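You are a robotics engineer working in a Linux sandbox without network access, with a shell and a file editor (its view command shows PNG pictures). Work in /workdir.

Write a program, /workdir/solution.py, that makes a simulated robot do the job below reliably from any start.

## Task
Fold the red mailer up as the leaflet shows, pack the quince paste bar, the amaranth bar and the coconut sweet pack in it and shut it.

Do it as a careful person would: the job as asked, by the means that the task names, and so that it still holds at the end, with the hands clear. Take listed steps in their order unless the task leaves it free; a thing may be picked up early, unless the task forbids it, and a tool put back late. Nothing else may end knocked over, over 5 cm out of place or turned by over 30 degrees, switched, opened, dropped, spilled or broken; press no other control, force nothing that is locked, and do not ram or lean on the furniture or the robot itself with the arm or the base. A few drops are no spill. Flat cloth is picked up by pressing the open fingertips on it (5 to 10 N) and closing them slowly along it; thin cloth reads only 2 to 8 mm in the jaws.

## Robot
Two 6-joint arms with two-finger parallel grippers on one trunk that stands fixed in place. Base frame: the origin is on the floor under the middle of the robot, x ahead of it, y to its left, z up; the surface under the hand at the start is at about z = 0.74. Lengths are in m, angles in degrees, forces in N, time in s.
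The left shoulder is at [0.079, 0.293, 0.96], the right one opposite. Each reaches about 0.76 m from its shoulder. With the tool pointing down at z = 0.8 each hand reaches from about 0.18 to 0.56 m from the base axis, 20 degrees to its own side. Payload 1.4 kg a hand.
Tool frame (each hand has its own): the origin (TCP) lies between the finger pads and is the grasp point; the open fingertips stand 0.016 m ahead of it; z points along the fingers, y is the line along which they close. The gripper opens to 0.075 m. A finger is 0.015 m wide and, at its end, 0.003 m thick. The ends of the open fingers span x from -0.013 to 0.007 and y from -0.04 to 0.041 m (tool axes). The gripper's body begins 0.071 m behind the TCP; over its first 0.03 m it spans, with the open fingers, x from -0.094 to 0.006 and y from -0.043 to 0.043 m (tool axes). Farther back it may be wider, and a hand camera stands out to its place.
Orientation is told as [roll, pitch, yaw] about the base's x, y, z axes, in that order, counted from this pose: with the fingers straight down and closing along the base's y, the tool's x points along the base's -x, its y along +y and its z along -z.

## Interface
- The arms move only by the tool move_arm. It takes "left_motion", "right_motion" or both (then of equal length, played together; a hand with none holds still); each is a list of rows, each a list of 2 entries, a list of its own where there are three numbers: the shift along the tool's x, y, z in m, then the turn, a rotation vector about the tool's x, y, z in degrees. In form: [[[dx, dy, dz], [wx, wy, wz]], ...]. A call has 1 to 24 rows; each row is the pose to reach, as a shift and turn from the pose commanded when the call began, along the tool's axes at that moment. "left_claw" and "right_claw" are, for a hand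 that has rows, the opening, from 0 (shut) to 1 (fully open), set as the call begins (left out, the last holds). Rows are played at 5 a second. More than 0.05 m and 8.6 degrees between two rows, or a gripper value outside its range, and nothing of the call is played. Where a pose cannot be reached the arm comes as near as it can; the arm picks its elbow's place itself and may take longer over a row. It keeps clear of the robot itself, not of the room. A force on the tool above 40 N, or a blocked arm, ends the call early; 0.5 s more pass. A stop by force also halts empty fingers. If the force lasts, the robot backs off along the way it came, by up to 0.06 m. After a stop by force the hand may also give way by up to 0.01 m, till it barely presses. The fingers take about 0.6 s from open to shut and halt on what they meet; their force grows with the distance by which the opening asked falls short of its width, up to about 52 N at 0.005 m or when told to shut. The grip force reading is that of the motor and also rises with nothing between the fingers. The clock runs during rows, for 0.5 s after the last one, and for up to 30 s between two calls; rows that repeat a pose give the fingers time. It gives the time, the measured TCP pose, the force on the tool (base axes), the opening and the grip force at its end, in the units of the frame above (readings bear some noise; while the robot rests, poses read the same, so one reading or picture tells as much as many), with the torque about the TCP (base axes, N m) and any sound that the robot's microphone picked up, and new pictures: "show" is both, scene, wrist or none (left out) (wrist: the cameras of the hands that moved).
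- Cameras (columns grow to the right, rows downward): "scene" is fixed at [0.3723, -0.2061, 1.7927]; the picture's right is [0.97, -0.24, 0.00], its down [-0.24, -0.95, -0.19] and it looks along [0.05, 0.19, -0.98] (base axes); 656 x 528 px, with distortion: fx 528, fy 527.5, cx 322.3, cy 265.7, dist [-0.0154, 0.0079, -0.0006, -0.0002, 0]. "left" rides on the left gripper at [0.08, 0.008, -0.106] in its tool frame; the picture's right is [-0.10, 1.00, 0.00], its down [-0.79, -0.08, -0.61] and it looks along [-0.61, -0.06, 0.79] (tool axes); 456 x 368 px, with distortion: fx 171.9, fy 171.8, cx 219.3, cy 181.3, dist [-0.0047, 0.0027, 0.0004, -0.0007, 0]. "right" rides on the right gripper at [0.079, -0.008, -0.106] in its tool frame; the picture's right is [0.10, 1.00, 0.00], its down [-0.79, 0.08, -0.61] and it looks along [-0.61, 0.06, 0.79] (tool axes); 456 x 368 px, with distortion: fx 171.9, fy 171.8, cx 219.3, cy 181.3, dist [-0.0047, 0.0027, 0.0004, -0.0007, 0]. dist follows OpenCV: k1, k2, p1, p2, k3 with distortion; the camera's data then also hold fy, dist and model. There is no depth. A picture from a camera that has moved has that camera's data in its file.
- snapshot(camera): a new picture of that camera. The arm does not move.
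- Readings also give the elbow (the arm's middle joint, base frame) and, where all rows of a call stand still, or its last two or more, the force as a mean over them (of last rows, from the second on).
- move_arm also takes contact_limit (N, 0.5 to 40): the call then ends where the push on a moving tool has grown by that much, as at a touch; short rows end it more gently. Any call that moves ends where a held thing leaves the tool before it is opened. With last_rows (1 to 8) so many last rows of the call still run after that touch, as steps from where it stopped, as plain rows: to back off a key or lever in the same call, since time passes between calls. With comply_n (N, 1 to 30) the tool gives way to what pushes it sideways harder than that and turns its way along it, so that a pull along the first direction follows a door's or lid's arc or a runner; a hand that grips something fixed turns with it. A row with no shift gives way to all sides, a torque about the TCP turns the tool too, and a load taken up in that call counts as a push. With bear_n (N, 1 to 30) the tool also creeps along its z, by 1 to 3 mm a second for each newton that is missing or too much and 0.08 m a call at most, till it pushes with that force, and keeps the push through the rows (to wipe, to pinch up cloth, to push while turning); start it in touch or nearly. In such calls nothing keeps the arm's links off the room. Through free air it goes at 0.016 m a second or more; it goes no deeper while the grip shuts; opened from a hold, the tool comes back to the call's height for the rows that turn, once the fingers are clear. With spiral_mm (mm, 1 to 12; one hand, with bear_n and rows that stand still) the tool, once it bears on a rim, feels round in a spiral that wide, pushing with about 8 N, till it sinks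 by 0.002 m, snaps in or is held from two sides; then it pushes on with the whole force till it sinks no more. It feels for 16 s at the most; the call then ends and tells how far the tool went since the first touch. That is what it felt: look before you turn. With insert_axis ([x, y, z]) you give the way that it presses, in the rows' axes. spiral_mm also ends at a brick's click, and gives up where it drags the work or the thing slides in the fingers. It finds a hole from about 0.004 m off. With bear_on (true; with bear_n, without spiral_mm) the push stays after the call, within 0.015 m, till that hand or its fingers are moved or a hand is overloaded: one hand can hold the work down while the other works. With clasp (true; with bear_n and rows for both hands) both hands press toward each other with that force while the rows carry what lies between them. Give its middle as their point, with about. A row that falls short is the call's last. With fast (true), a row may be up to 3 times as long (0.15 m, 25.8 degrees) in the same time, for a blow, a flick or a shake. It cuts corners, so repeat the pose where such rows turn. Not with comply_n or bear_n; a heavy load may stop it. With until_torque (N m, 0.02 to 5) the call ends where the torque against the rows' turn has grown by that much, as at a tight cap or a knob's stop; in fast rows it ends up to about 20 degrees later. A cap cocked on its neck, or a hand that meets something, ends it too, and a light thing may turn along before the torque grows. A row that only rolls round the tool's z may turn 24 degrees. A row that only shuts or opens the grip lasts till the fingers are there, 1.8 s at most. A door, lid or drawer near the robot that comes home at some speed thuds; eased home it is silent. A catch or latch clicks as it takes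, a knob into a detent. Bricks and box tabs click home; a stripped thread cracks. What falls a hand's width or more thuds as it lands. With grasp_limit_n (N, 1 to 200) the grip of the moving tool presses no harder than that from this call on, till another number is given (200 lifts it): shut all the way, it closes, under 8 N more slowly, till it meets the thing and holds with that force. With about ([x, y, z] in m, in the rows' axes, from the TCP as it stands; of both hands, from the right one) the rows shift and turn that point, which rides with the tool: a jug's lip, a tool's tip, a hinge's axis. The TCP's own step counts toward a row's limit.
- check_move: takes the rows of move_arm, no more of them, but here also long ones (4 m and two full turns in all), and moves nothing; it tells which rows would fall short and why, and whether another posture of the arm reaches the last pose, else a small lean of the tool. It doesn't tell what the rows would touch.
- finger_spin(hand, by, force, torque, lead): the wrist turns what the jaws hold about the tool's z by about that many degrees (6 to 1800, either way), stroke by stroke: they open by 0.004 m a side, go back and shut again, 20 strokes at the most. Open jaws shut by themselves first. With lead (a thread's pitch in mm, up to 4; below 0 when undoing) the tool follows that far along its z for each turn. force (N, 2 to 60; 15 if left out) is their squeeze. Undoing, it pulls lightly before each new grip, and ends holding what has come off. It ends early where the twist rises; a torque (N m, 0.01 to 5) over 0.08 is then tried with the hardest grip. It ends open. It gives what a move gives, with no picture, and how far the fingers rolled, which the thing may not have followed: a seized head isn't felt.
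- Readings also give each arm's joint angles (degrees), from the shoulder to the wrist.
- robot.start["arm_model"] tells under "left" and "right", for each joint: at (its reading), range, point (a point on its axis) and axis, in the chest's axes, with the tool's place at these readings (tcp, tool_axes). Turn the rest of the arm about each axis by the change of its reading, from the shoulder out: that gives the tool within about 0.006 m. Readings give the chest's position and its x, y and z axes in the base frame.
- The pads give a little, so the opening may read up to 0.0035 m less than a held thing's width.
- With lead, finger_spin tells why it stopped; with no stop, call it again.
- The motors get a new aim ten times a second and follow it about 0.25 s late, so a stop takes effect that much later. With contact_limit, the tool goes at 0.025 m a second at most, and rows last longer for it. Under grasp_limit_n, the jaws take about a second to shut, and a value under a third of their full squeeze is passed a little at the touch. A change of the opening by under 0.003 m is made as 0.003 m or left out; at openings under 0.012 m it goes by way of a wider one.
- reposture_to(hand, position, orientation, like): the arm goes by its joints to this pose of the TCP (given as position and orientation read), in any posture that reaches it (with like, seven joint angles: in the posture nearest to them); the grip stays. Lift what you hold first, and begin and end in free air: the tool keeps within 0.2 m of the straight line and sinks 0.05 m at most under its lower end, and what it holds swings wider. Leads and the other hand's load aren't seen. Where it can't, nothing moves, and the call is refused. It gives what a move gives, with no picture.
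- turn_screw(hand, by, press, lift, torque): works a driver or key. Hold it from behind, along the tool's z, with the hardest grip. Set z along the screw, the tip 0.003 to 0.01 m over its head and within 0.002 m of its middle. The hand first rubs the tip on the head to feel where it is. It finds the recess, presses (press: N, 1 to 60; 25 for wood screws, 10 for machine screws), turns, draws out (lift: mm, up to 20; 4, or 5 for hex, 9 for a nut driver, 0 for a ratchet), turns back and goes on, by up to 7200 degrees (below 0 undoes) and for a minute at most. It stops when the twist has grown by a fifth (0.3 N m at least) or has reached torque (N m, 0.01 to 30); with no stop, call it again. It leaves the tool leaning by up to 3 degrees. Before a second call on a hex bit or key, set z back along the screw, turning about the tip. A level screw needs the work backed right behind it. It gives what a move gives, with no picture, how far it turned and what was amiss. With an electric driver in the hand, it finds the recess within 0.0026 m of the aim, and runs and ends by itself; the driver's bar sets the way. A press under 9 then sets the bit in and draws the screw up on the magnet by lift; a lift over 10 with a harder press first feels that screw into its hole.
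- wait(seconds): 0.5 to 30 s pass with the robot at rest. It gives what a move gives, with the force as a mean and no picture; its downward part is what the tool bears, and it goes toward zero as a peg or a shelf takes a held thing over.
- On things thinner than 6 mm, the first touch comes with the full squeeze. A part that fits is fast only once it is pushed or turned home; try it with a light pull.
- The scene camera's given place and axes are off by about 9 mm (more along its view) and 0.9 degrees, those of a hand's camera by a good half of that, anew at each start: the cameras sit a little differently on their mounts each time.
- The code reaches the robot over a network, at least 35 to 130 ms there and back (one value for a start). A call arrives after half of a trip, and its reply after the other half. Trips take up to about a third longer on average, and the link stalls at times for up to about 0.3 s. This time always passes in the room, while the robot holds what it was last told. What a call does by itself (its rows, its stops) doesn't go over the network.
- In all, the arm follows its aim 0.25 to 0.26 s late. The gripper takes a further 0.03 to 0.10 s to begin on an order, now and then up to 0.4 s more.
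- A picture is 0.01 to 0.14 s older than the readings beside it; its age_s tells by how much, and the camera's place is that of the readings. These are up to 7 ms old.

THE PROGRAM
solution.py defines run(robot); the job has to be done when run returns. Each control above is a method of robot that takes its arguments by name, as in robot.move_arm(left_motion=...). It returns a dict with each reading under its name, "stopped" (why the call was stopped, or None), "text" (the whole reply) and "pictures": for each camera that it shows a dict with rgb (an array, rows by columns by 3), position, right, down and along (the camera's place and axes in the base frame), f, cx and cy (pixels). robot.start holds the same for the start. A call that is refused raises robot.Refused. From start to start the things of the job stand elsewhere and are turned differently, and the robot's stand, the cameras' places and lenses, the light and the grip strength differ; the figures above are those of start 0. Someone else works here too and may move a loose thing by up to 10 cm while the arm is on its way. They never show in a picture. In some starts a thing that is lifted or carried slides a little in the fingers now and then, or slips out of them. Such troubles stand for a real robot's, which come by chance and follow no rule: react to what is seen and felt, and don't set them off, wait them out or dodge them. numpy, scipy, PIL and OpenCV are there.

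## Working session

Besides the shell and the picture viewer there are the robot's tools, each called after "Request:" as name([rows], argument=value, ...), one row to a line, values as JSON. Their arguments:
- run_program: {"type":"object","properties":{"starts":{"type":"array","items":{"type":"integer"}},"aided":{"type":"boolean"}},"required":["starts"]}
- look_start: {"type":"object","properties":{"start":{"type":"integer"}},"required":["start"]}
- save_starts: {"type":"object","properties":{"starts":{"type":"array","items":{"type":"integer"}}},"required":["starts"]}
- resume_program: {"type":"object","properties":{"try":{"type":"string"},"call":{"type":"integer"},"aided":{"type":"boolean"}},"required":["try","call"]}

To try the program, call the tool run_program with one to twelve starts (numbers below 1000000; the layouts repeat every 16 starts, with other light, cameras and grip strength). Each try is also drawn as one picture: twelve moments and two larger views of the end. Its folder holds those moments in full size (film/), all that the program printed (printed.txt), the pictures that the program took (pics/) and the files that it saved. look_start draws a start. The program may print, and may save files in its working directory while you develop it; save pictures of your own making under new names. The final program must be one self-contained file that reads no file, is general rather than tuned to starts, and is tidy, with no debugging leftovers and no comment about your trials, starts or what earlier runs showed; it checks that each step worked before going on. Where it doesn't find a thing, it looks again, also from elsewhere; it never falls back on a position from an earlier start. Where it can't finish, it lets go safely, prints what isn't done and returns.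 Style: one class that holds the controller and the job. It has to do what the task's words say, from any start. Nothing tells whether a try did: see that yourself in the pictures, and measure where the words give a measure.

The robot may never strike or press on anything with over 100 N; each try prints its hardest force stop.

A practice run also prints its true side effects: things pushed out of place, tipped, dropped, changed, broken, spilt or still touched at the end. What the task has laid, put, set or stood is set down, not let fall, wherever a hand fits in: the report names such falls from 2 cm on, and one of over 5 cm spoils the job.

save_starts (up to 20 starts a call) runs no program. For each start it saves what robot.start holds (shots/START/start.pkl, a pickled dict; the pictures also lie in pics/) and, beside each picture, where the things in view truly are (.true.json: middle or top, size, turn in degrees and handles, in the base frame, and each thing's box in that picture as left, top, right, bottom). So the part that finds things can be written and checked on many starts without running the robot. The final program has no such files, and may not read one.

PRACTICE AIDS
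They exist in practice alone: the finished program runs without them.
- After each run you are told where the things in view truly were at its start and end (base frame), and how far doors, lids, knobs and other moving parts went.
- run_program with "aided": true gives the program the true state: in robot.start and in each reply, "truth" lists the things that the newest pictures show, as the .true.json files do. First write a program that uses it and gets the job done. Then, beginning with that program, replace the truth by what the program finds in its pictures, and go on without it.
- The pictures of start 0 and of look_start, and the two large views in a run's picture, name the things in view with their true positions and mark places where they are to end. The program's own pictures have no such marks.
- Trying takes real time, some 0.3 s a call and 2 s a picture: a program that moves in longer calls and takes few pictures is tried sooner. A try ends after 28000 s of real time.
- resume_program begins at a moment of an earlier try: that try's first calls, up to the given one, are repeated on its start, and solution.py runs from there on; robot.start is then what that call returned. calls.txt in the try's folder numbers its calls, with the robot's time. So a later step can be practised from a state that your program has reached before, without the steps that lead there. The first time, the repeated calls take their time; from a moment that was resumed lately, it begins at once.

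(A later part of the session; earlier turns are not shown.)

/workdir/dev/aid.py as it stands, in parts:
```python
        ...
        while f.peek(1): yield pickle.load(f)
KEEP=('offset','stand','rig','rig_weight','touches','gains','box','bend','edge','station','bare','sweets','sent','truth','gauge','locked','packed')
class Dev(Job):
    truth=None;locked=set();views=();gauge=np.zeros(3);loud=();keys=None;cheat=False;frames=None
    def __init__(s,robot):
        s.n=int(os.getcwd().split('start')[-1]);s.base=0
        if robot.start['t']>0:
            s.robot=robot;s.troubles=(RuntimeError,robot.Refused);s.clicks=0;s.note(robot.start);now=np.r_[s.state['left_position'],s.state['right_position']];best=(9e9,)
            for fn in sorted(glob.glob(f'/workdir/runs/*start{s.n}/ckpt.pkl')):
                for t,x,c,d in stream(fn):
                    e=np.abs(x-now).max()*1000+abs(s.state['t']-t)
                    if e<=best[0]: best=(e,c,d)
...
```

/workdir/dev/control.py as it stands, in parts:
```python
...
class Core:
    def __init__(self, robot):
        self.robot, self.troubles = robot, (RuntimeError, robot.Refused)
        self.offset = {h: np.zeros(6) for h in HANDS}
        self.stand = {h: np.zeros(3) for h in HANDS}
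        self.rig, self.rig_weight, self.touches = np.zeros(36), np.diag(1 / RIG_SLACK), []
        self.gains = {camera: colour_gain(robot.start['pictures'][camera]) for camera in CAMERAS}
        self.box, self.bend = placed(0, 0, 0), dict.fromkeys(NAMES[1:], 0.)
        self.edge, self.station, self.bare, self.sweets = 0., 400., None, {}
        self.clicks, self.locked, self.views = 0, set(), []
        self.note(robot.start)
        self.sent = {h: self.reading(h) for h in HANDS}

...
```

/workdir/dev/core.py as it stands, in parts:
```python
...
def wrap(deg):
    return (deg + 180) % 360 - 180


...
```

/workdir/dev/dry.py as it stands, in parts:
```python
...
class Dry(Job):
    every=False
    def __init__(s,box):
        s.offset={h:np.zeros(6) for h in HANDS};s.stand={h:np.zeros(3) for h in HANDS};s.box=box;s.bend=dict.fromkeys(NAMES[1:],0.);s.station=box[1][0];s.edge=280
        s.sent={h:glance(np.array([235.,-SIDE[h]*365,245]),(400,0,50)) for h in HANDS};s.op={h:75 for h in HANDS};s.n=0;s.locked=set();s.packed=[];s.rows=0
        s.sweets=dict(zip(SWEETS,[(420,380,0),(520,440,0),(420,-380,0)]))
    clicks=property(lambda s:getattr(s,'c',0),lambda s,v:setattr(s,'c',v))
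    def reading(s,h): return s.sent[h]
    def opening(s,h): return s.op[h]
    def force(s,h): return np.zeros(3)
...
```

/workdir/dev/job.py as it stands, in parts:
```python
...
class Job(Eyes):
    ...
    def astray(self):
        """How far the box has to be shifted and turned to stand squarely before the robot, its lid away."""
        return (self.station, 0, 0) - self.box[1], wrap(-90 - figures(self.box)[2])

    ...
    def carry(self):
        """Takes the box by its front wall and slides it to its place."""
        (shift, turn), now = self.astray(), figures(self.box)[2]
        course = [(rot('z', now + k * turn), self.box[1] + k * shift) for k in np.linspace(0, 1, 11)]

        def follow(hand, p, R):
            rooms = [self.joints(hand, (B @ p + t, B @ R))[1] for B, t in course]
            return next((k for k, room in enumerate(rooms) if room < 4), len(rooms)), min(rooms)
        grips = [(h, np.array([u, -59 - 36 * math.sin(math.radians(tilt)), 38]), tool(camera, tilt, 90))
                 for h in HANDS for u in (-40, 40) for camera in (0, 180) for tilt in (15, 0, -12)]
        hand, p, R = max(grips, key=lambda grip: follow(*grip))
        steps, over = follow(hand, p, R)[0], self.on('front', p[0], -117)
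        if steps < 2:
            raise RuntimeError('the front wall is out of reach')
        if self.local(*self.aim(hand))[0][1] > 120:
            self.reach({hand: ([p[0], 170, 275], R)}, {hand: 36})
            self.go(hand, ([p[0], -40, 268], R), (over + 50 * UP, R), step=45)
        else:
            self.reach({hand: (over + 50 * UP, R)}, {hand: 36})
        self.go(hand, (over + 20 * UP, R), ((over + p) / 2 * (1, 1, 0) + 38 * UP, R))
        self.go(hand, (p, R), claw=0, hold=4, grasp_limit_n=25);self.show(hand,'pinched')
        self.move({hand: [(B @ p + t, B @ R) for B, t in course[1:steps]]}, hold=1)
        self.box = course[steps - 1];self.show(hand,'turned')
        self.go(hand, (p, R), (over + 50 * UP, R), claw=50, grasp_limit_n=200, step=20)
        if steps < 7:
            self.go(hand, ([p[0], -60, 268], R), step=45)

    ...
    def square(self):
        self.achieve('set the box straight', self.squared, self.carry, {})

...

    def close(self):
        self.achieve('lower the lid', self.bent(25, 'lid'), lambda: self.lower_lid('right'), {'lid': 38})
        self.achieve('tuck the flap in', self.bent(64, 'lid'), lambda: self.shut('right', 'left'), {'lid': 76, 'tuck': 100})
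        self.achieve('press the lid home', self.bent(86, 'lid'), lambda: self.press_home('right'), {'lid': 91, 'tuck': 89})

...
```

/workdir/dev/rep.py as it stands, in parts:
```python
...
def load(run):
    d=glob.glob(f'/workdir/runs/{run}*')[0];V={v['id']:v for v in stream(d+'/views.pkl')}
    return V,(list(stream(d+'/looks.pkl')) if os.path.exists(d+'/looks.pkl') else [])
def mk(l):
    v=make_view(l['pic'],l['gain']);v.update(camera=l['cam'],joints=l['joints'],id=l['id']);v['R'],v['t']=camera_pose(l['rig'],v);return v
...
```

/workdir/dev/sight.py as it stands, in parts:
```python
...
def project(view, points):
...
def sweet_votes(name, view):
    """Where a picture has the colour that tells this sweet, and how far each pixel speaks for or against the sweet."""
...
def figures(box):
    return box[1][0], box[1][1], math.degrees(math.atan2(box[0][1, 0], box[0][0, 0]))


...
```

```bash
cd /workdir/dev; python - <<'E'
def sub(fn,pairs):
    s=open(fn).read()
    for a,b in pairs:
        assert s.count(a)==1,(fn,a,s.count(a));s=s.replace(a,b)
    open(fn,'w').write(s)
sub('job.py',[("wrap(-90 - figures(self.box)[2])","wrap(self.facing - figures(self.box)[2])"),
('''        hand, p, R = max(grips, key=lambda grip: follow(*grip))
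''','''        hand, p, R = max(grips, key=lambda grip: follow(*grip))
'''),
("if room < 4), len(rooms)), min(rooms)","if room < 4), len(rooms)), R[2, 2] < -.99, min(rooms)"),
('''    def close(self):
''','''    def close(self):
        self.station, self.facing = max(374., self.edge + 60), -78.
        self.square()
'''),
('"""How far the box has to be shifted and turned to stand squarely before the robot, its lid away."""','"""How far the box has to be shifted and turned to stand before the robot, its lid away."""')])
sub('control.py',[("self.edge, self.station, self.bare, self.sweets = 0., 400., None, {}","self.edge, self.station, self.facing, self.bare, self.sweets = 0., 400., -90., None, {}")])
sub('aid.py',[("    truth=None;","    facing=-90.;truth=None;"),("'gauge','locked'","'gauge','facing','locked'")])
sub('dry.py',[("    every=False","    every=False;facing=-90;troubles=RuntimeError,")])
E
python - <<'E'
from rep import *
V,LL=load('074_start4');ids=[i for i in V if i>246][:6];print([(i,V[i]['cam']) for i in ids])
v=mk(V[ids[0]]);m,vo=sweet_votes('coconut sweet pack',v)
t=V[ids[0]]['sweets']['coconut sweet pack'];c=project(v,np.array(t['centre'])*1000-[0,0,740]).astype(int);print(c,v['t'],V[ids[0]]['gain'])
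sl=np.s_[max(0,c[1]-70):c[1]+70,c[0]-90:c[0]+90]
im=np.hstack([V[ids[0]]['pic']['rgb'][sl],np.clip(v['image'][sl],0,255),np.dstack([m[sl]*255,vo[sl]*120+120,vo[sl]*120+120])]).astype(np.uint8)
cv2.imwrite('/tmp/v.png',cv2.resize(im[...,::-1],None,fx=2.5,fy=2.5,interpolation=cv2.INTER_NEAREST))
print(v['image'][c[1]-12:c[1]+12:4,c[0]-9:c[0]+9:4].round().astype(int).tolist())
E
```

```text
[(247, 'scene'), (248, 'left'), (249, 'right'), (251, 'right'), (253, 'scene'), (254, 'left')]
[393 574] [ 368.6 -106.1 1049.5] [1.3 1.2 1.2]
[]
```

View /tmp/v.png

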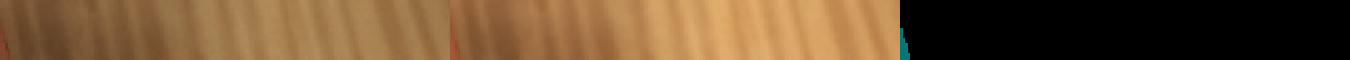

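```bash
cd /workdir/dev; python - <<'E'
from rep import *
V,LL=load('074_start4');i=251
v=mk(V[i]);m,vo=sweet_votes('coconut sweet pack',v)
t=V[i]['sweets']['coconut sweet pack'];c=project(v,np.array(t['centre'])*1000-[0,0,740]).astype(int);print(c,v['t'],V[i]['gain'])
sl=np.s_[max(0,c[1]-70):c[1]+70,c[0]-90:c[0]+90]
im=np.hstack([V[i]['pic']['rgb'][sl],np.clip(v['image'][sl],0,255),np.dstack([m[sl]*255,vo[sl]*120+120,vo[sl]*120+120])]).astype(np.uint8)
cv2.imwrite('/tmp/v.png',cv2.resize(im[...,::-1],None,fx=2.5,fy=2.5,interpolation=cv2.INTER_NEAREST))
print(v['image'][c[1]-12:c[1]+12:6,c[0]-9:c[0]+9:4].round().astype(int).tolist())
E
```

```text
[226 102] [ 267.  -382.9  133.8] [1.  0.9 0.8]
[[[196, 141, 112], [157, 101, 82], [185, 145, 111], [181, 146, 110], [183, 147, 111]], [[155, 101, 82], [153, 99, 82], [159, 127, 95], [159, 128, 96], [121, 74, 60]], [[102, 48, 43], [108, 65, 52], [146, 117, 88], [148, 118, 89], [140, 97, 77]], [[149, 116, 89], [137, 98, 78], [142, 113, 85], [145, 116, 87], [143, 93, 76]]]
```

View /tmp/v.png

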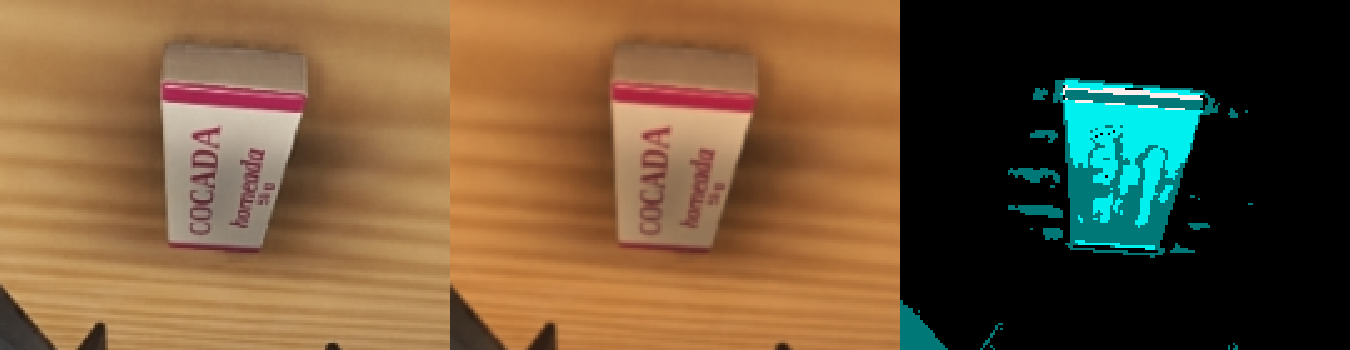

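```bash
cd /workdir && ls && ls dev && wc -l dev/*.py
```

```text
dev
dev_old
pics
runs
shots
solution.py
start0
__pycache__
aid.py
bot.py
bot2.py
bot3.py
build.py
cal3.pkl
chk.py
control.py
core.py
dry.py
eyes.py
geo.py
geo0.py
he.py
he2.py
job.py
k2.py
kin.py
lookstat.py
poses.pkl
rect.py
rep.py
resid.py
sight.py
templ.py
truth16.pkl
vis.py
   135 dev/aid.py
    61 dev/bot.py
    81 dev/bot2.py
    42 dev/bot3.py
    26 dev/build.py
    38 dev/chk.py
   160 dev/control.py
    90 dev/core.py
    44 dev/dry.py
   138 dev/eyes.py
    91 dev/geo.py
    29 dev/geo0.py
    17 dev/he.py
    30 dev/he2.py
   520 dev/job.py
    31 dev/k2.py
    35 dev/kin.py
    14 dev/lookstat.py
    18 dev/rect.py
    30 dev/rep.py
    20 dev/resid.py
   388 dev/sight.py
    35 dev/templ.py
    64 dev/vis.py
  2137 total
```

```bash
cd /workdir && cat dev/sight.py
```

```text
from core import *
from scipy.optimize import least_squares

CARD = 3.
WOOD = np.array([150., 105, 63])
SWEETS = ('quince paste bar', 'amaranth bar', 'coconut sweet pack')
CELL_X, CELL_Y = np.meshgrid(np.arange(0, 900, 4.), np.arange(-700, 700, 4.), indexing='ij')
SWEET_CORNERS = np.array([(x, y, z) for x in (-42.5, 42.5) for y in (-22, 22) for z in (0, 19)])


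def both_sides(half):
    return half + [(-u, v) for u, v in half[::-1] if u]


def make_panels():
    """The blank, in mm: u to the right, v toward the lid. name: (parent, point on the crease, its axis, outline)."""
    panels = {
        'base': (None, None, None, both_sides([(98.2, -59), (98.2, 59)])),
        'front': ('base', (0, -59), (-1, 0), both_sides([(0, -107.5), (5, -108.7), (9, -112), (10.3, -117), (94.8, -117), (94.8, -59)])),
        'back': ('base', (0, 59), (1, 0), both_sides([(94.8, 59), (94.8, 116.9)])),
        'lid': ('back', (0, 116.9), (1, 0), both_sides([(87, 116.9), (87, 231.6)])),
        'tuck': ('lid', (0, 231.6), (1, 0), both_sides([(83, 231.6), (83, 264), (77, 276.5), (63.5, 283)]))}
    ear = [(94.8, 62.5), (146, 62.5), (150, 67), (150, 99.5), (125, 113.5), (94.8, 115.3)]
    for hand, s in SIDE.items():
        for name, parent, outline in (
                ('front ear', 'front', [(u, -v) for u, v in ear[:1] + ear[:0:-1]]),
                ('back ear', 'back', ear),
                ('outer', 'base', [(98.2, -60.5), (156.3, -60.5), (156.3, 60.5), (98.2, 60.5)]),
                ('top', hand + ' outer', [(156.3, -57), (163, -57), (163, 57), (156.3, 57)]),
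                ('inner', hand + ' top', [(163, -56.7), (219.5, -53.5), (219.5, 53.5), (163, 56.7)]),
                ('wing', 'lid', [(87, 120), (97, 121), (110, 129.8), (122.3, 144.2), (132, 158.7), (136.3, 172), (136.3, 208), (87, 225)])):
            panels[f'{hand} {name}'] = (parent, (s * outline[0][0], 0), (0, -s), [(s * u, v) for u, v in outline][::s])
    return panels


PANELS = make_panels()
NAMES = list(PANELS)


def panel_frames(angles, box):
    """Where each panel's flat coordinates (u, v, 0 in the middle of the card) lie in the table frame."""
    frames = {'base': (box[0], box[1] + box[0] @ UP * CARD / 2)}
    for name, (parent, point, axis, _) in list(PANELS.items())[1:]:
        R, c, (Rp, tp) = spin(angles.get(name, 0.) * np.array([*axis, 0.])), np.array([*point, 0.]), frames[parent]
        frames[name] = (Rp @ R, tp + Rp @ (c - R @ c))
    return frames


def survey_blank():
    """A map of the panels (two cells a mm), points along their edges, and which creases carry which panel."""
    chart, rims = np.full((840, 920), -1, np.int8), []
    for k, (_, _, _, outline) in enumerate(PANELS.values()):
        O = np.array(outline, float)
        chart[cv2.fillPoly(np.zeros(chart.shape, np.uint8), [np.int32((O + (230, 125)) * 2)], 1) > 0] = k
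        for a, b in zip(O, np.roll(O, -1, 0)):
            length = np.linalg.norm(b - a)
            n, along = max(1, int(length / 6)), (b - a) / length
            rims += [(k, *(a + along * (1.5 + (i + .5) / n * (length - 3))), 0, *along, 0) for i in range(n) if length > 7]
    rims = np.array(rims)
    beyond = np.int32((rims[:, 1:3] + rims[:, [5, 4]] * (1, -1) + (230, 125)) * 2)
    carries = np.eye(len(NAMES), dtype=bool)
    for k, name in enumerate(NAMES[1:], 1):
        carries[:, k] |= carries[:, NAMES.index(PANELS[name][0])]
    return chart, rims[:, 0].astype(int), rims[:, 1:4], rims[:, 4:], chart[beyond[:, 1], beyond[:, 0]] < 0, carries


CHART, RIM_PANEL, RIM_POINT, RIM_ALONG, RIM_CUT, CARRIES = survey_blank()


def project(view, points):
    X = (points - view['t']) @ view['R']
    z = np.maximum(X[..., 2], 5.)
    x, y = X[..., 0] / z, X[..., 1] / z
    k1, k2, p1, p2, _ = view['dist']
    r2 = np.minimum(x * x + y * y, 4)
    gain = 1 + k1 * r2 + k2 * r2 * r2
    return np.stack([view['f'] * (x * gain + 2 * p1 * x * y + p2 * (r2 + 2 * x * x)) + view['cx'],
                     view['fy'] * (y * gain + p1 * (r2 + 2 * y * y) + 2 * p2 * x * y) + view['cy']], -1)


def sample(image, pixels):
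    pixels = np.clip(pixels, -99, 9999).astype(np.float32)
    return cv2.remap(image, pixels[..., 0], pixels[..., 1], cv2.INTER_LINEAR)


def colour_gain(picture):
    """The factors that give the table top its standard colour in a camera's pictures."""
    image = cv2.blur(picture['rgb'].astype(np.float32), (3, 3))
    r, g, b = np.moveaxis(image, -1, 0)
    wood = image[(g > .58 * r) & (g < .86 * r) & (g - b > .16 * r) & (b > .2 * r) & (r > 40) & (r < 245)]
    return np.float32(WOOD / np.median(wood, 0) if len(wood) > 2000 else np.ones(3))


def is_card(rgb):
    r, g, b = np.moveaxis(rgb, -1, 0)
    return (g < .48 * r) & (g - b < .2 * (r - b)) & (b < g + .04 * r) & (r > 20)


def is_wood(rgb):
    r, g, b = np.moveaxis(rgb, -1, 0)
    return (g > .59 * r) & (g < .82 * r) & (g - b > .19 * r) & (b > .28 * r) & (b < .55 * r) & (r > 25)


def is_robot(rgb):
    return (rgb.max(-1) < 90) & (rgb.min(-1) > .62 * rgb.max(-1)) | (rgb.max(-1) < 20)


def sweet_votes(name, view):
    """Where a picture has the colour that tells this sweet, and how far each pixel speaks for or against the sweet."""
    r, g, b = np.moveaxis(view['image'], -1, 0)
    yellow = (b < .24 * r) & (g > .52 * r) & (r > 45)
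    green = (g > 1.2 * r) & (g > 1.2 * b) & (g > 18)
    pink = (b > g) & (b > .38 * r) & (g < .62 * r) & (r > 60)
    white = (b > .6 * r) & (g > .7 * r) & (r > 75)
    against = -np.float32((np.abs(view['vote']) == 1) | yellow | green | pink)
    if name == 'quince paste bar':
        return yellow, np.where((b < .27 * r) & (b < .55 * g) & (r > 25), 1, against)
    if name == 'amaranth bar':
        return green, np.where((g > r) & (g > 1.1 * b), 1, np.where(white, .4, against))
    return pink, np.where(pink | white & (g < r * 1.05) | (b > .8 * g) & (b > .42 * r) & (r > 75) & (g < r), 1, against)


def unit(vectors):
    return vectors / (np.linalg.norm(vectors, axis=-1, keepdims=True) + 1e-9)


def make_view(picture, gain):
    image = cv2.GaussianBlur(picture['rgb'].astype(np.float32), (0, 0), .6) * gain
    vote = np.where(is_card(image), 1, np.where(is_wood(image), -1, np.where(is_robot(image), 0, -.4))).astype(np.float32)
    U, _, V = np.linalg.svd(np.array([picture['right'], picture['down'], picture['along']]).T)
    return {'f': picture['f'], 'fy': picture['fy'], 'cx': picture['cx'] - .5, 'cy': picture['cy'] - .5, 'dist': picture['dist'],
            'told': (U @ V, np.array(picture['position']) * 1000 - TABLE * UP), 'image': image, 'vote': vote,
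            'small': cv2.resize(vote, None, fx=.5, fy=.5, interpolation=cv2.INTER_AREA)}


def first_hit(frames, eye, points):
    """The first panel on the sight line through each point (-1: none), and how far along it lies (1: at the point)."""
    which, depth = np.full(len(points), -1), np.full(len(points), np.inf)
    for k, (R, t) in enumerate(frames.values()):
        o, d = (eye - t) @ R, (points - eye) @ R
        s = -o[2] / (d[:, 2] + 1e-9)
        cell = np.clip((o[:2] + d[:, :2] * s[:, None] + (230, 125)) * 2, 0, (919, 839)).astype(int)
        hit = (CHART[cell[:, 1], cell[:, 0]] == k) & (s > 0) & (s < depth)
        which[hit], depth[hit] = k, s[hit]
    return which, depth


def match_edges(view, frames, reach):
    """Seeks the mailer's edges within `reach` pixels of where the model has them.
    Gives the points, their panels, the directions searched and the offsets found (nan: no such edge there)."""
    Rs, ts = (np.array(x)[RIM_PANEL] for x in zip(*frames.values()))
    P, along = np.einsum('nij,nj->ni', Rs, RIM_POINT) + ts, np.einsum('nij,nj->ni', Rs, RIM_ALONG)
    ray = P - view['t']
    far = np.linalg.norm(ray, axis=1)
    out = unit(np.cross(ray, along))
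    out *= np.sign((out * np.cross(along, Rs[:, :, 2])).sum(1))[:, None]
    rim = P + Rs[:, :, 2] * np.sign((out * Rs[:, :, 2]).sum(1))[:, None] * CARD / 2
    aside = out * (1 + 2.5 * far / view['f'])[:, None]
    inner, inner_depth = first_hit(frames, view['t'], P - aside)
    outer, outer_depth = first_hit(frames, view['t'], rim + aside)
    seen = ((inner == RIM_PANEL) | (inner >= 0) & ((1 - inner_depth) * far < 6)) & (ray @ view['R'][:, 2] > .45 * far) & (far > 60)
    skyline = outer < 0
    seen &= skyline | (RIM_CUT & (inner == RIM_PANEL) & ((outer_depth - 1) * far > 12))
    P, along, out, skyline, panel = np.where((skyline & ~RIM_CUT)[:, None], rim, P)[seen], along[seen], out[seen], skyline[seen], RIM_PANEL[seen]
    if not len(P):
        return P, panel, P[:, :2], P[:, 0], skyline
    at = project(view, P)
    normal = unit(project(view, P + along) - at)[:, ::-1] * (1, -1)
    normal *= np.sign((normal * (project(view, P + out) - at)).sum(1))[:, None]
    steps = np.arange(-reach - 3, reach + 3.1, .5)
    rgb = sample(view['image'], at[:, None] + normal[:, None] * steps[:, None])
    card, i = is_card(rgb), np.arange(6, len(steps) - 6)
    ground = ~card & ~is_robot(rgb)
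    tint = rgb[..., 1] - .53 * rgb[..., 0]
    crossing = (tint[:, i] < 0) & (tint[:, i + 1] >= 0) & card[:, i - 5] & ground[:, i + 4] & ground[:, i + 6]
    change = np.abs(np.diff(np.log(rgb[..., :2] + 8), axis=1)).sum(2)
    change = cv2.GaussianBlur(change, (9, 1), 2)
    ridge = (change[:, i] > .035) & (change[:, i] >= change[:, i - 1]) & (change[:, i] > change[:, i + 1]) & card[:, i - 6] & card[:, i + 6]
    window = tint[:, i[:, None] + np.arange(-5, 7)]
    share = np.clip((window[..., -1:] - window) / (window[..., -1:] - window[..., :1] + 1e-6), 0, 1)
    offsets = steps[i] + np.where(skyline[:, None], share.sum(2) / 2 - 2.75, .25)
    cost = np.where(np.where(skyline[:, None], crossing, ridge), np.abs(offsets), np.inf)
    best = cost.argmin(1)
    offset = np.where(np.isfinite(cost.min(1)), offsets[np.arange(len(P)), best], np.nan)
    clear = (card | is_wood(rgb))[:, len(steps) // 2 + np.array([-6, 6])].all(1) | np.isfinite(offset)
    return P[clear], panel[clear], normal[clear], offset[clear], skyline[clear]


def pixel_rates(view, P, normal):
    """How the points' pictures move along the normals, per mm of their own movement."""
    at = project(view, P)
    return np.stack([((project(view, P + d * .1) - at) * normal).sum(1) * 10 for d in np.eye(3)], 1)


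def twist_rates(rates, P, centre):
    return np.hstack([rates, np.radians(np.cross(P - centre, rates))])


def fit_model(views, angles, box, box_slack, angle_slack, view_slack, reaches=(12, 9, 6, 4, 3, 2.5, 2.5)):
    """Fits the box's pose, the creases named in angle_slack and the cameras' poses to the pictures.
    A slack is how far (mm, degrees) a figure is likely to be off. The views are moved in place."""
    angles, creases = dict(angles), list(angle_slack)
    slack = np.maximum(np.concatenate([box_slack, [angle_slack[c] for c in creases], *view_slack]), 1e-3)
    total, first_view = np.zeros(len(slack)), 6 + len(creases)
    for reach in reaches:
        frames = panel_frames(angles, box)
        H, g, found = np.diag(slack ** -2.), -total / slack ** 2, []
        for n, view in enumerate(views):
            P, panel, normal, offset, skyline = match_edges(view, frames, reach)
            found.append(np.c_[panel, np.abs(offset) < 1.5])
            good = np.isfinite(offset)
            P, panel, offset, rates = P[good], panel[good], offset[good], pixel_rates(view, P[good], normal[good])
            J = np.zeros((len(P), len(slack)))
            J[:, :6] = twist_rates(rates, P, box[1])
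            J[:, first_view + 6 * n:first_view + 6 * n + 6] = -twist_rates(rates, P, view['t'])
            for k, name in enumerate(creases, 6):
                (R, t), (_, point, axis, _) = frames[name], PANELS[name]
                J[:, k] = CARRIES[NAMES.index(name), panel] * (twist_rates(rates, P, R @ [*point, 0] + t)[:, 3:] @ R @ [*axis, 0])
            weight = np.where(skyline[good], 1., .3 * (reach < 5)) / (1 + (offset / max(.7, reach / 4)) ** 2)
            H += J.T @ (J * weight[:, None])
            g += J.T @ (weight * offset)
        step = np.linalg.solve(H, g)
        total += step
        box = (spin(step[3:6]) @ box[0], box[1] + step[:3])
        for name, change in zip(creases, step[6:]):
            angles[name] = angles.get(name, 0.) + change
        for view, change in zip(views, step[first_view:].reshape(-1, 6)):
            view['R'], view['t'] = spin(change[3:]) @ view['R'], view['t'] + change[:3]
    return {'angles': angles, 'box': box, 'found': np.vstack(found), 'spread': np.linalg.inv(H)}


def covered(view, vote, shapes):
    """The sum of a picture of votes within the outlines of flat or convex shapes."""
    mask, scale = np.zeros(vote.shape, np.uint8), vote.shape[1] / view['image'].shape[1]
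    points = np.vstack(shapes)
    ends = np.cumsum([len(shape) for shape in shapes])[:-1]
    pixels = np.int32(np.clip((project(view, points) + .5) * scale - .5, -3e3, 3e3) * 16)
    for outline, depth in zip(np.split(pixels, ends), np.split((points - view['t']) @ view['R'][:, 2], ends)):
        if depth.min() > 10:
            cv2.fillPoly(mask, [cv2.convexHull(outline)], 1, shift=4)
    return cv2.mean(vote, mask)[0] * cv2.countNonZero(mask)


def outlines(angles, box):
    return [np.array(PANELS[name][3]) @ R.T[:2] + t for name, (R, t) in panel_frames(angles, box).items()]


def climb(score, x, steps, gain):
    """Changes one figure at a time, in ever smaller steps, for as long as that raises the score by `gain`."""
    x, best = np.array(x, float), score(x)
    for size in (1, .5, .25):
        for _ in range(12):
            before = best
            for step in np.diag(steps) * size:
                value, moved = max(((score(x + d), x + d) for d in (step, -step)), key=lambda pair: pair[0])
                if value > best + gain:
                    best, x = value, moved
            if best == before:
                break
    return x


def placed(x, y, yaw):
    return rot('z', yaw), np.array([x, y, 0.])


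def figures(box):
    return box[1][0], box[1][1], math.degrees(math.atan2(box[0][1, 0], box[0][0, 0]))


def silhouette(views, angles, box):
    """How well the model covers the card in the pictures, and nothing else."""
    shapes = outlines(angles, box)
    return sum(covered(view, view['small'], shapes) for view in views)


def rough_fit(views, angles, box, creases):
    """Moves the box and turns the creases till the model covers the card in the pictures."""
    def state(x):
        return dict(angles, **dict(zip(creases, x[3:]))), placed(*x[:3])
    return state(climb(lambda x: silhouette(views, *state(x)), [*figures(box), *(angles[c] for c in creases)],
                       [16, 16, 8] + [20] * len(creases), 6))


def aim_view(view, shapes):
    """Turns a camera, whose direction may be some degrees off, till the model covers the card in its picture."""
    turn = climb(lambda w: covered(dict(view, R=view['R'] @ spin(w)), view['small'], shapes), np.zeros(3), [4, 4, 4], 1)
    view['R'] = view['R'] @ spin(turn)


def top_view(view, image, height=0.):
    """A picture laid on a level plane, in the cells of the table's chart."""
    points = np.stack([CELL_X, CELL_Y, np.full(CELL_X.shape, height)], -1)
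    ray = unit(points - view['t'])
    return sample(np.float32(image), np.where(((ray @ view['R'][:, 2] > .4) & (ray[..., 2] < -.3))[..., None], project(view, points), -99))


def best_place(votes, shapes, yaws, allowed=1.):
    """Lays flat shapes on a top view every way. Gives the pose that has most votes within them and fewest round them."""
    size, best = int(np.abs(np.vstack(shapes)).max() / 4) + 12, (-np.inf,)
    for yaw in yaws:
        stamp = np.zeros((2 * size + 1,) * 2, np.uint8)
        for shape in shapes:
            cv2.fillPoly(stamp, [np.int32((shape[:, :2] @ rot('z', yaw)[:2, :2].T / 4 + size)[:, ::-1] * 16)], 1, shift=4)
        stamp = np.float32(2. * stamp - cv2.dilate(stamp, np.ones((9, 9))))
        _, score, _, (j, i) = cv2.minMaxLoc(cv2.matchTemplate(np.pad(np.float32(votes), size), stamp, cv2.TM_CCORR) * allowed)
        if score > best[0]:
            best = score, (CELL_X[i, j], CELL_Y[i, j], yaw), score / np.abs(stamp).sum()
    return best[1:] if len(best) > 1 else ((0, 0, 0), 0.)


def find_blank(views):
    """The flat blank's pose, and how much of it is seen."""
    votes = np.clip(sum(top_view(view, view['vote']) for view in views), -1, 1)
    return best_place(votes, outlines({}, placed(0, 0, 0)), range(0, 360, 4))


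def chart_ground(views):
    """For each cell of the top view, how many pictures show wood there, how many card and how many something else."""
    return [sum(top_view(view, np.abs(view['vote'] - vote) < .1) for view in views) for vote in (-1, 1, -.4)]


def chart_bare(views):
    wood, card, other = chart_ground(views)
    return wood > card + other / 2


def find_edge(views):
    """How far ahead the table begins."""
    wood, card, other = chart_ground(views)
    return 4. * np.argmin(np.cumsum(np.sign(wood - card - other).sum(1))[:110])


def through_opening(view, angles, box):
    """A view with all blacked out but the inside of the box."""
    mask = np.zeros(view['vote'].shape, np.uint8)
    rim = np.array([(u, v, 60) for u, v in both_sides([(90, -57), (90, 57)])]) @ box[0].T + box[1]
    lid = [shape for name, shape in zip(NAMES, outlines(angles, box)) if CARRIES[NAMES.index('lid'), NAMES.index(name)]]
    for shape in [rim] + lid:
        cv2.fillPoly(mask, [np.int32(np.clip(project(view, shape), -3e3, 3e3) * 16)], int(shape is rim), shift=4)
    return dict(view, image=view['image'] * mask[..., None], vote=view['vote'] * mask)


def find_sweet(views, name, table, floor=0.):
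    """A sweet's place and the direction of its length, or None. `table` marks the cells where it may lie."""
    marks, votes = zip(*(map(np.float32, sweet_votes(name, view)) for view in views))
    marks = cv2.blur(sum(top_view(view, mark, floor + 16) for view, mark in zip(views, marks)), (23, 23))
    laid = sum(top_view(view, vote, floor + 16) for view, vote in zip(views, votes))
    x, share = best_place(laid, [SWEET_CORNERS[[0, 2, 6, 4]]], range(0, 180, 10), np.float32(table & (marks > .008)))
    if share < .3:
        return None

    def score(x):
        return sum(covered(view, vote, [SWEET_CORNERS @ rot('z', x[2]).T + (*x[:2], floor)]) for view, vote in zip(views, votes))
    return climb(score, x, [5, 5, 7], 0)


HOME = inverse('right', np.array([300., -300, 200]), tool(180))[0]
RIG_SLACK = np.array(([.4] * 3 + [3.5] * 3 + [2.5] * 3 + [6] * 3 + [.5] * 3) * 2 + [9, 9, 12, .9, .9, .9])


def arm_errors(rig, hand):
    """An arm's joint offsets, the shift of its foot, and the shift and turn of its camera on the hand."""
    x = rig[15 * HANDS.index(hand):][:15]
    return x[:6], x[6:9] + forward(hand, HOME)[0] - forward(hand, HOME + x[:6])[0], x[9:12], spin(x[12:])


def true_pose(rig, hand, q):
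    offset, stand, _, _ = arm_errors(rig, hand)
    p, R = forward(hand, q + offset)
    return p + stand, R


def camera_pose(rig, view):
    R, t = view['told']
    if view['camera'] == 'scene':
        return spin(rig[33:]) @ R, t + rig[30:33]
    (p0, R0), (p, R1) = forward(view['camera'], view['joints']), true_pose(rig, view['camera'], view['joints'])
    _, _, shift, turn = arm_errors(rig, view['camera'])
    return R1 @ turn @ R0.T @ R, p + R1 @ (R0.T @ (t - p0) + shift)


def glance(eye, target, twist=0.):
    """The hand's pose that has its camera at `eye`, with the target in the clear part of the picture."""
    x, y, z = ray = unit(np.array(target) - eye)
    toward = math.degrees(math.atan2(y, x))
    R = spin(twist * ray) @ tool(toward + 180, math.degrees(math.acos(-z)) - 16, toward)
    return eye - R @ [80, 0, -122], R
```

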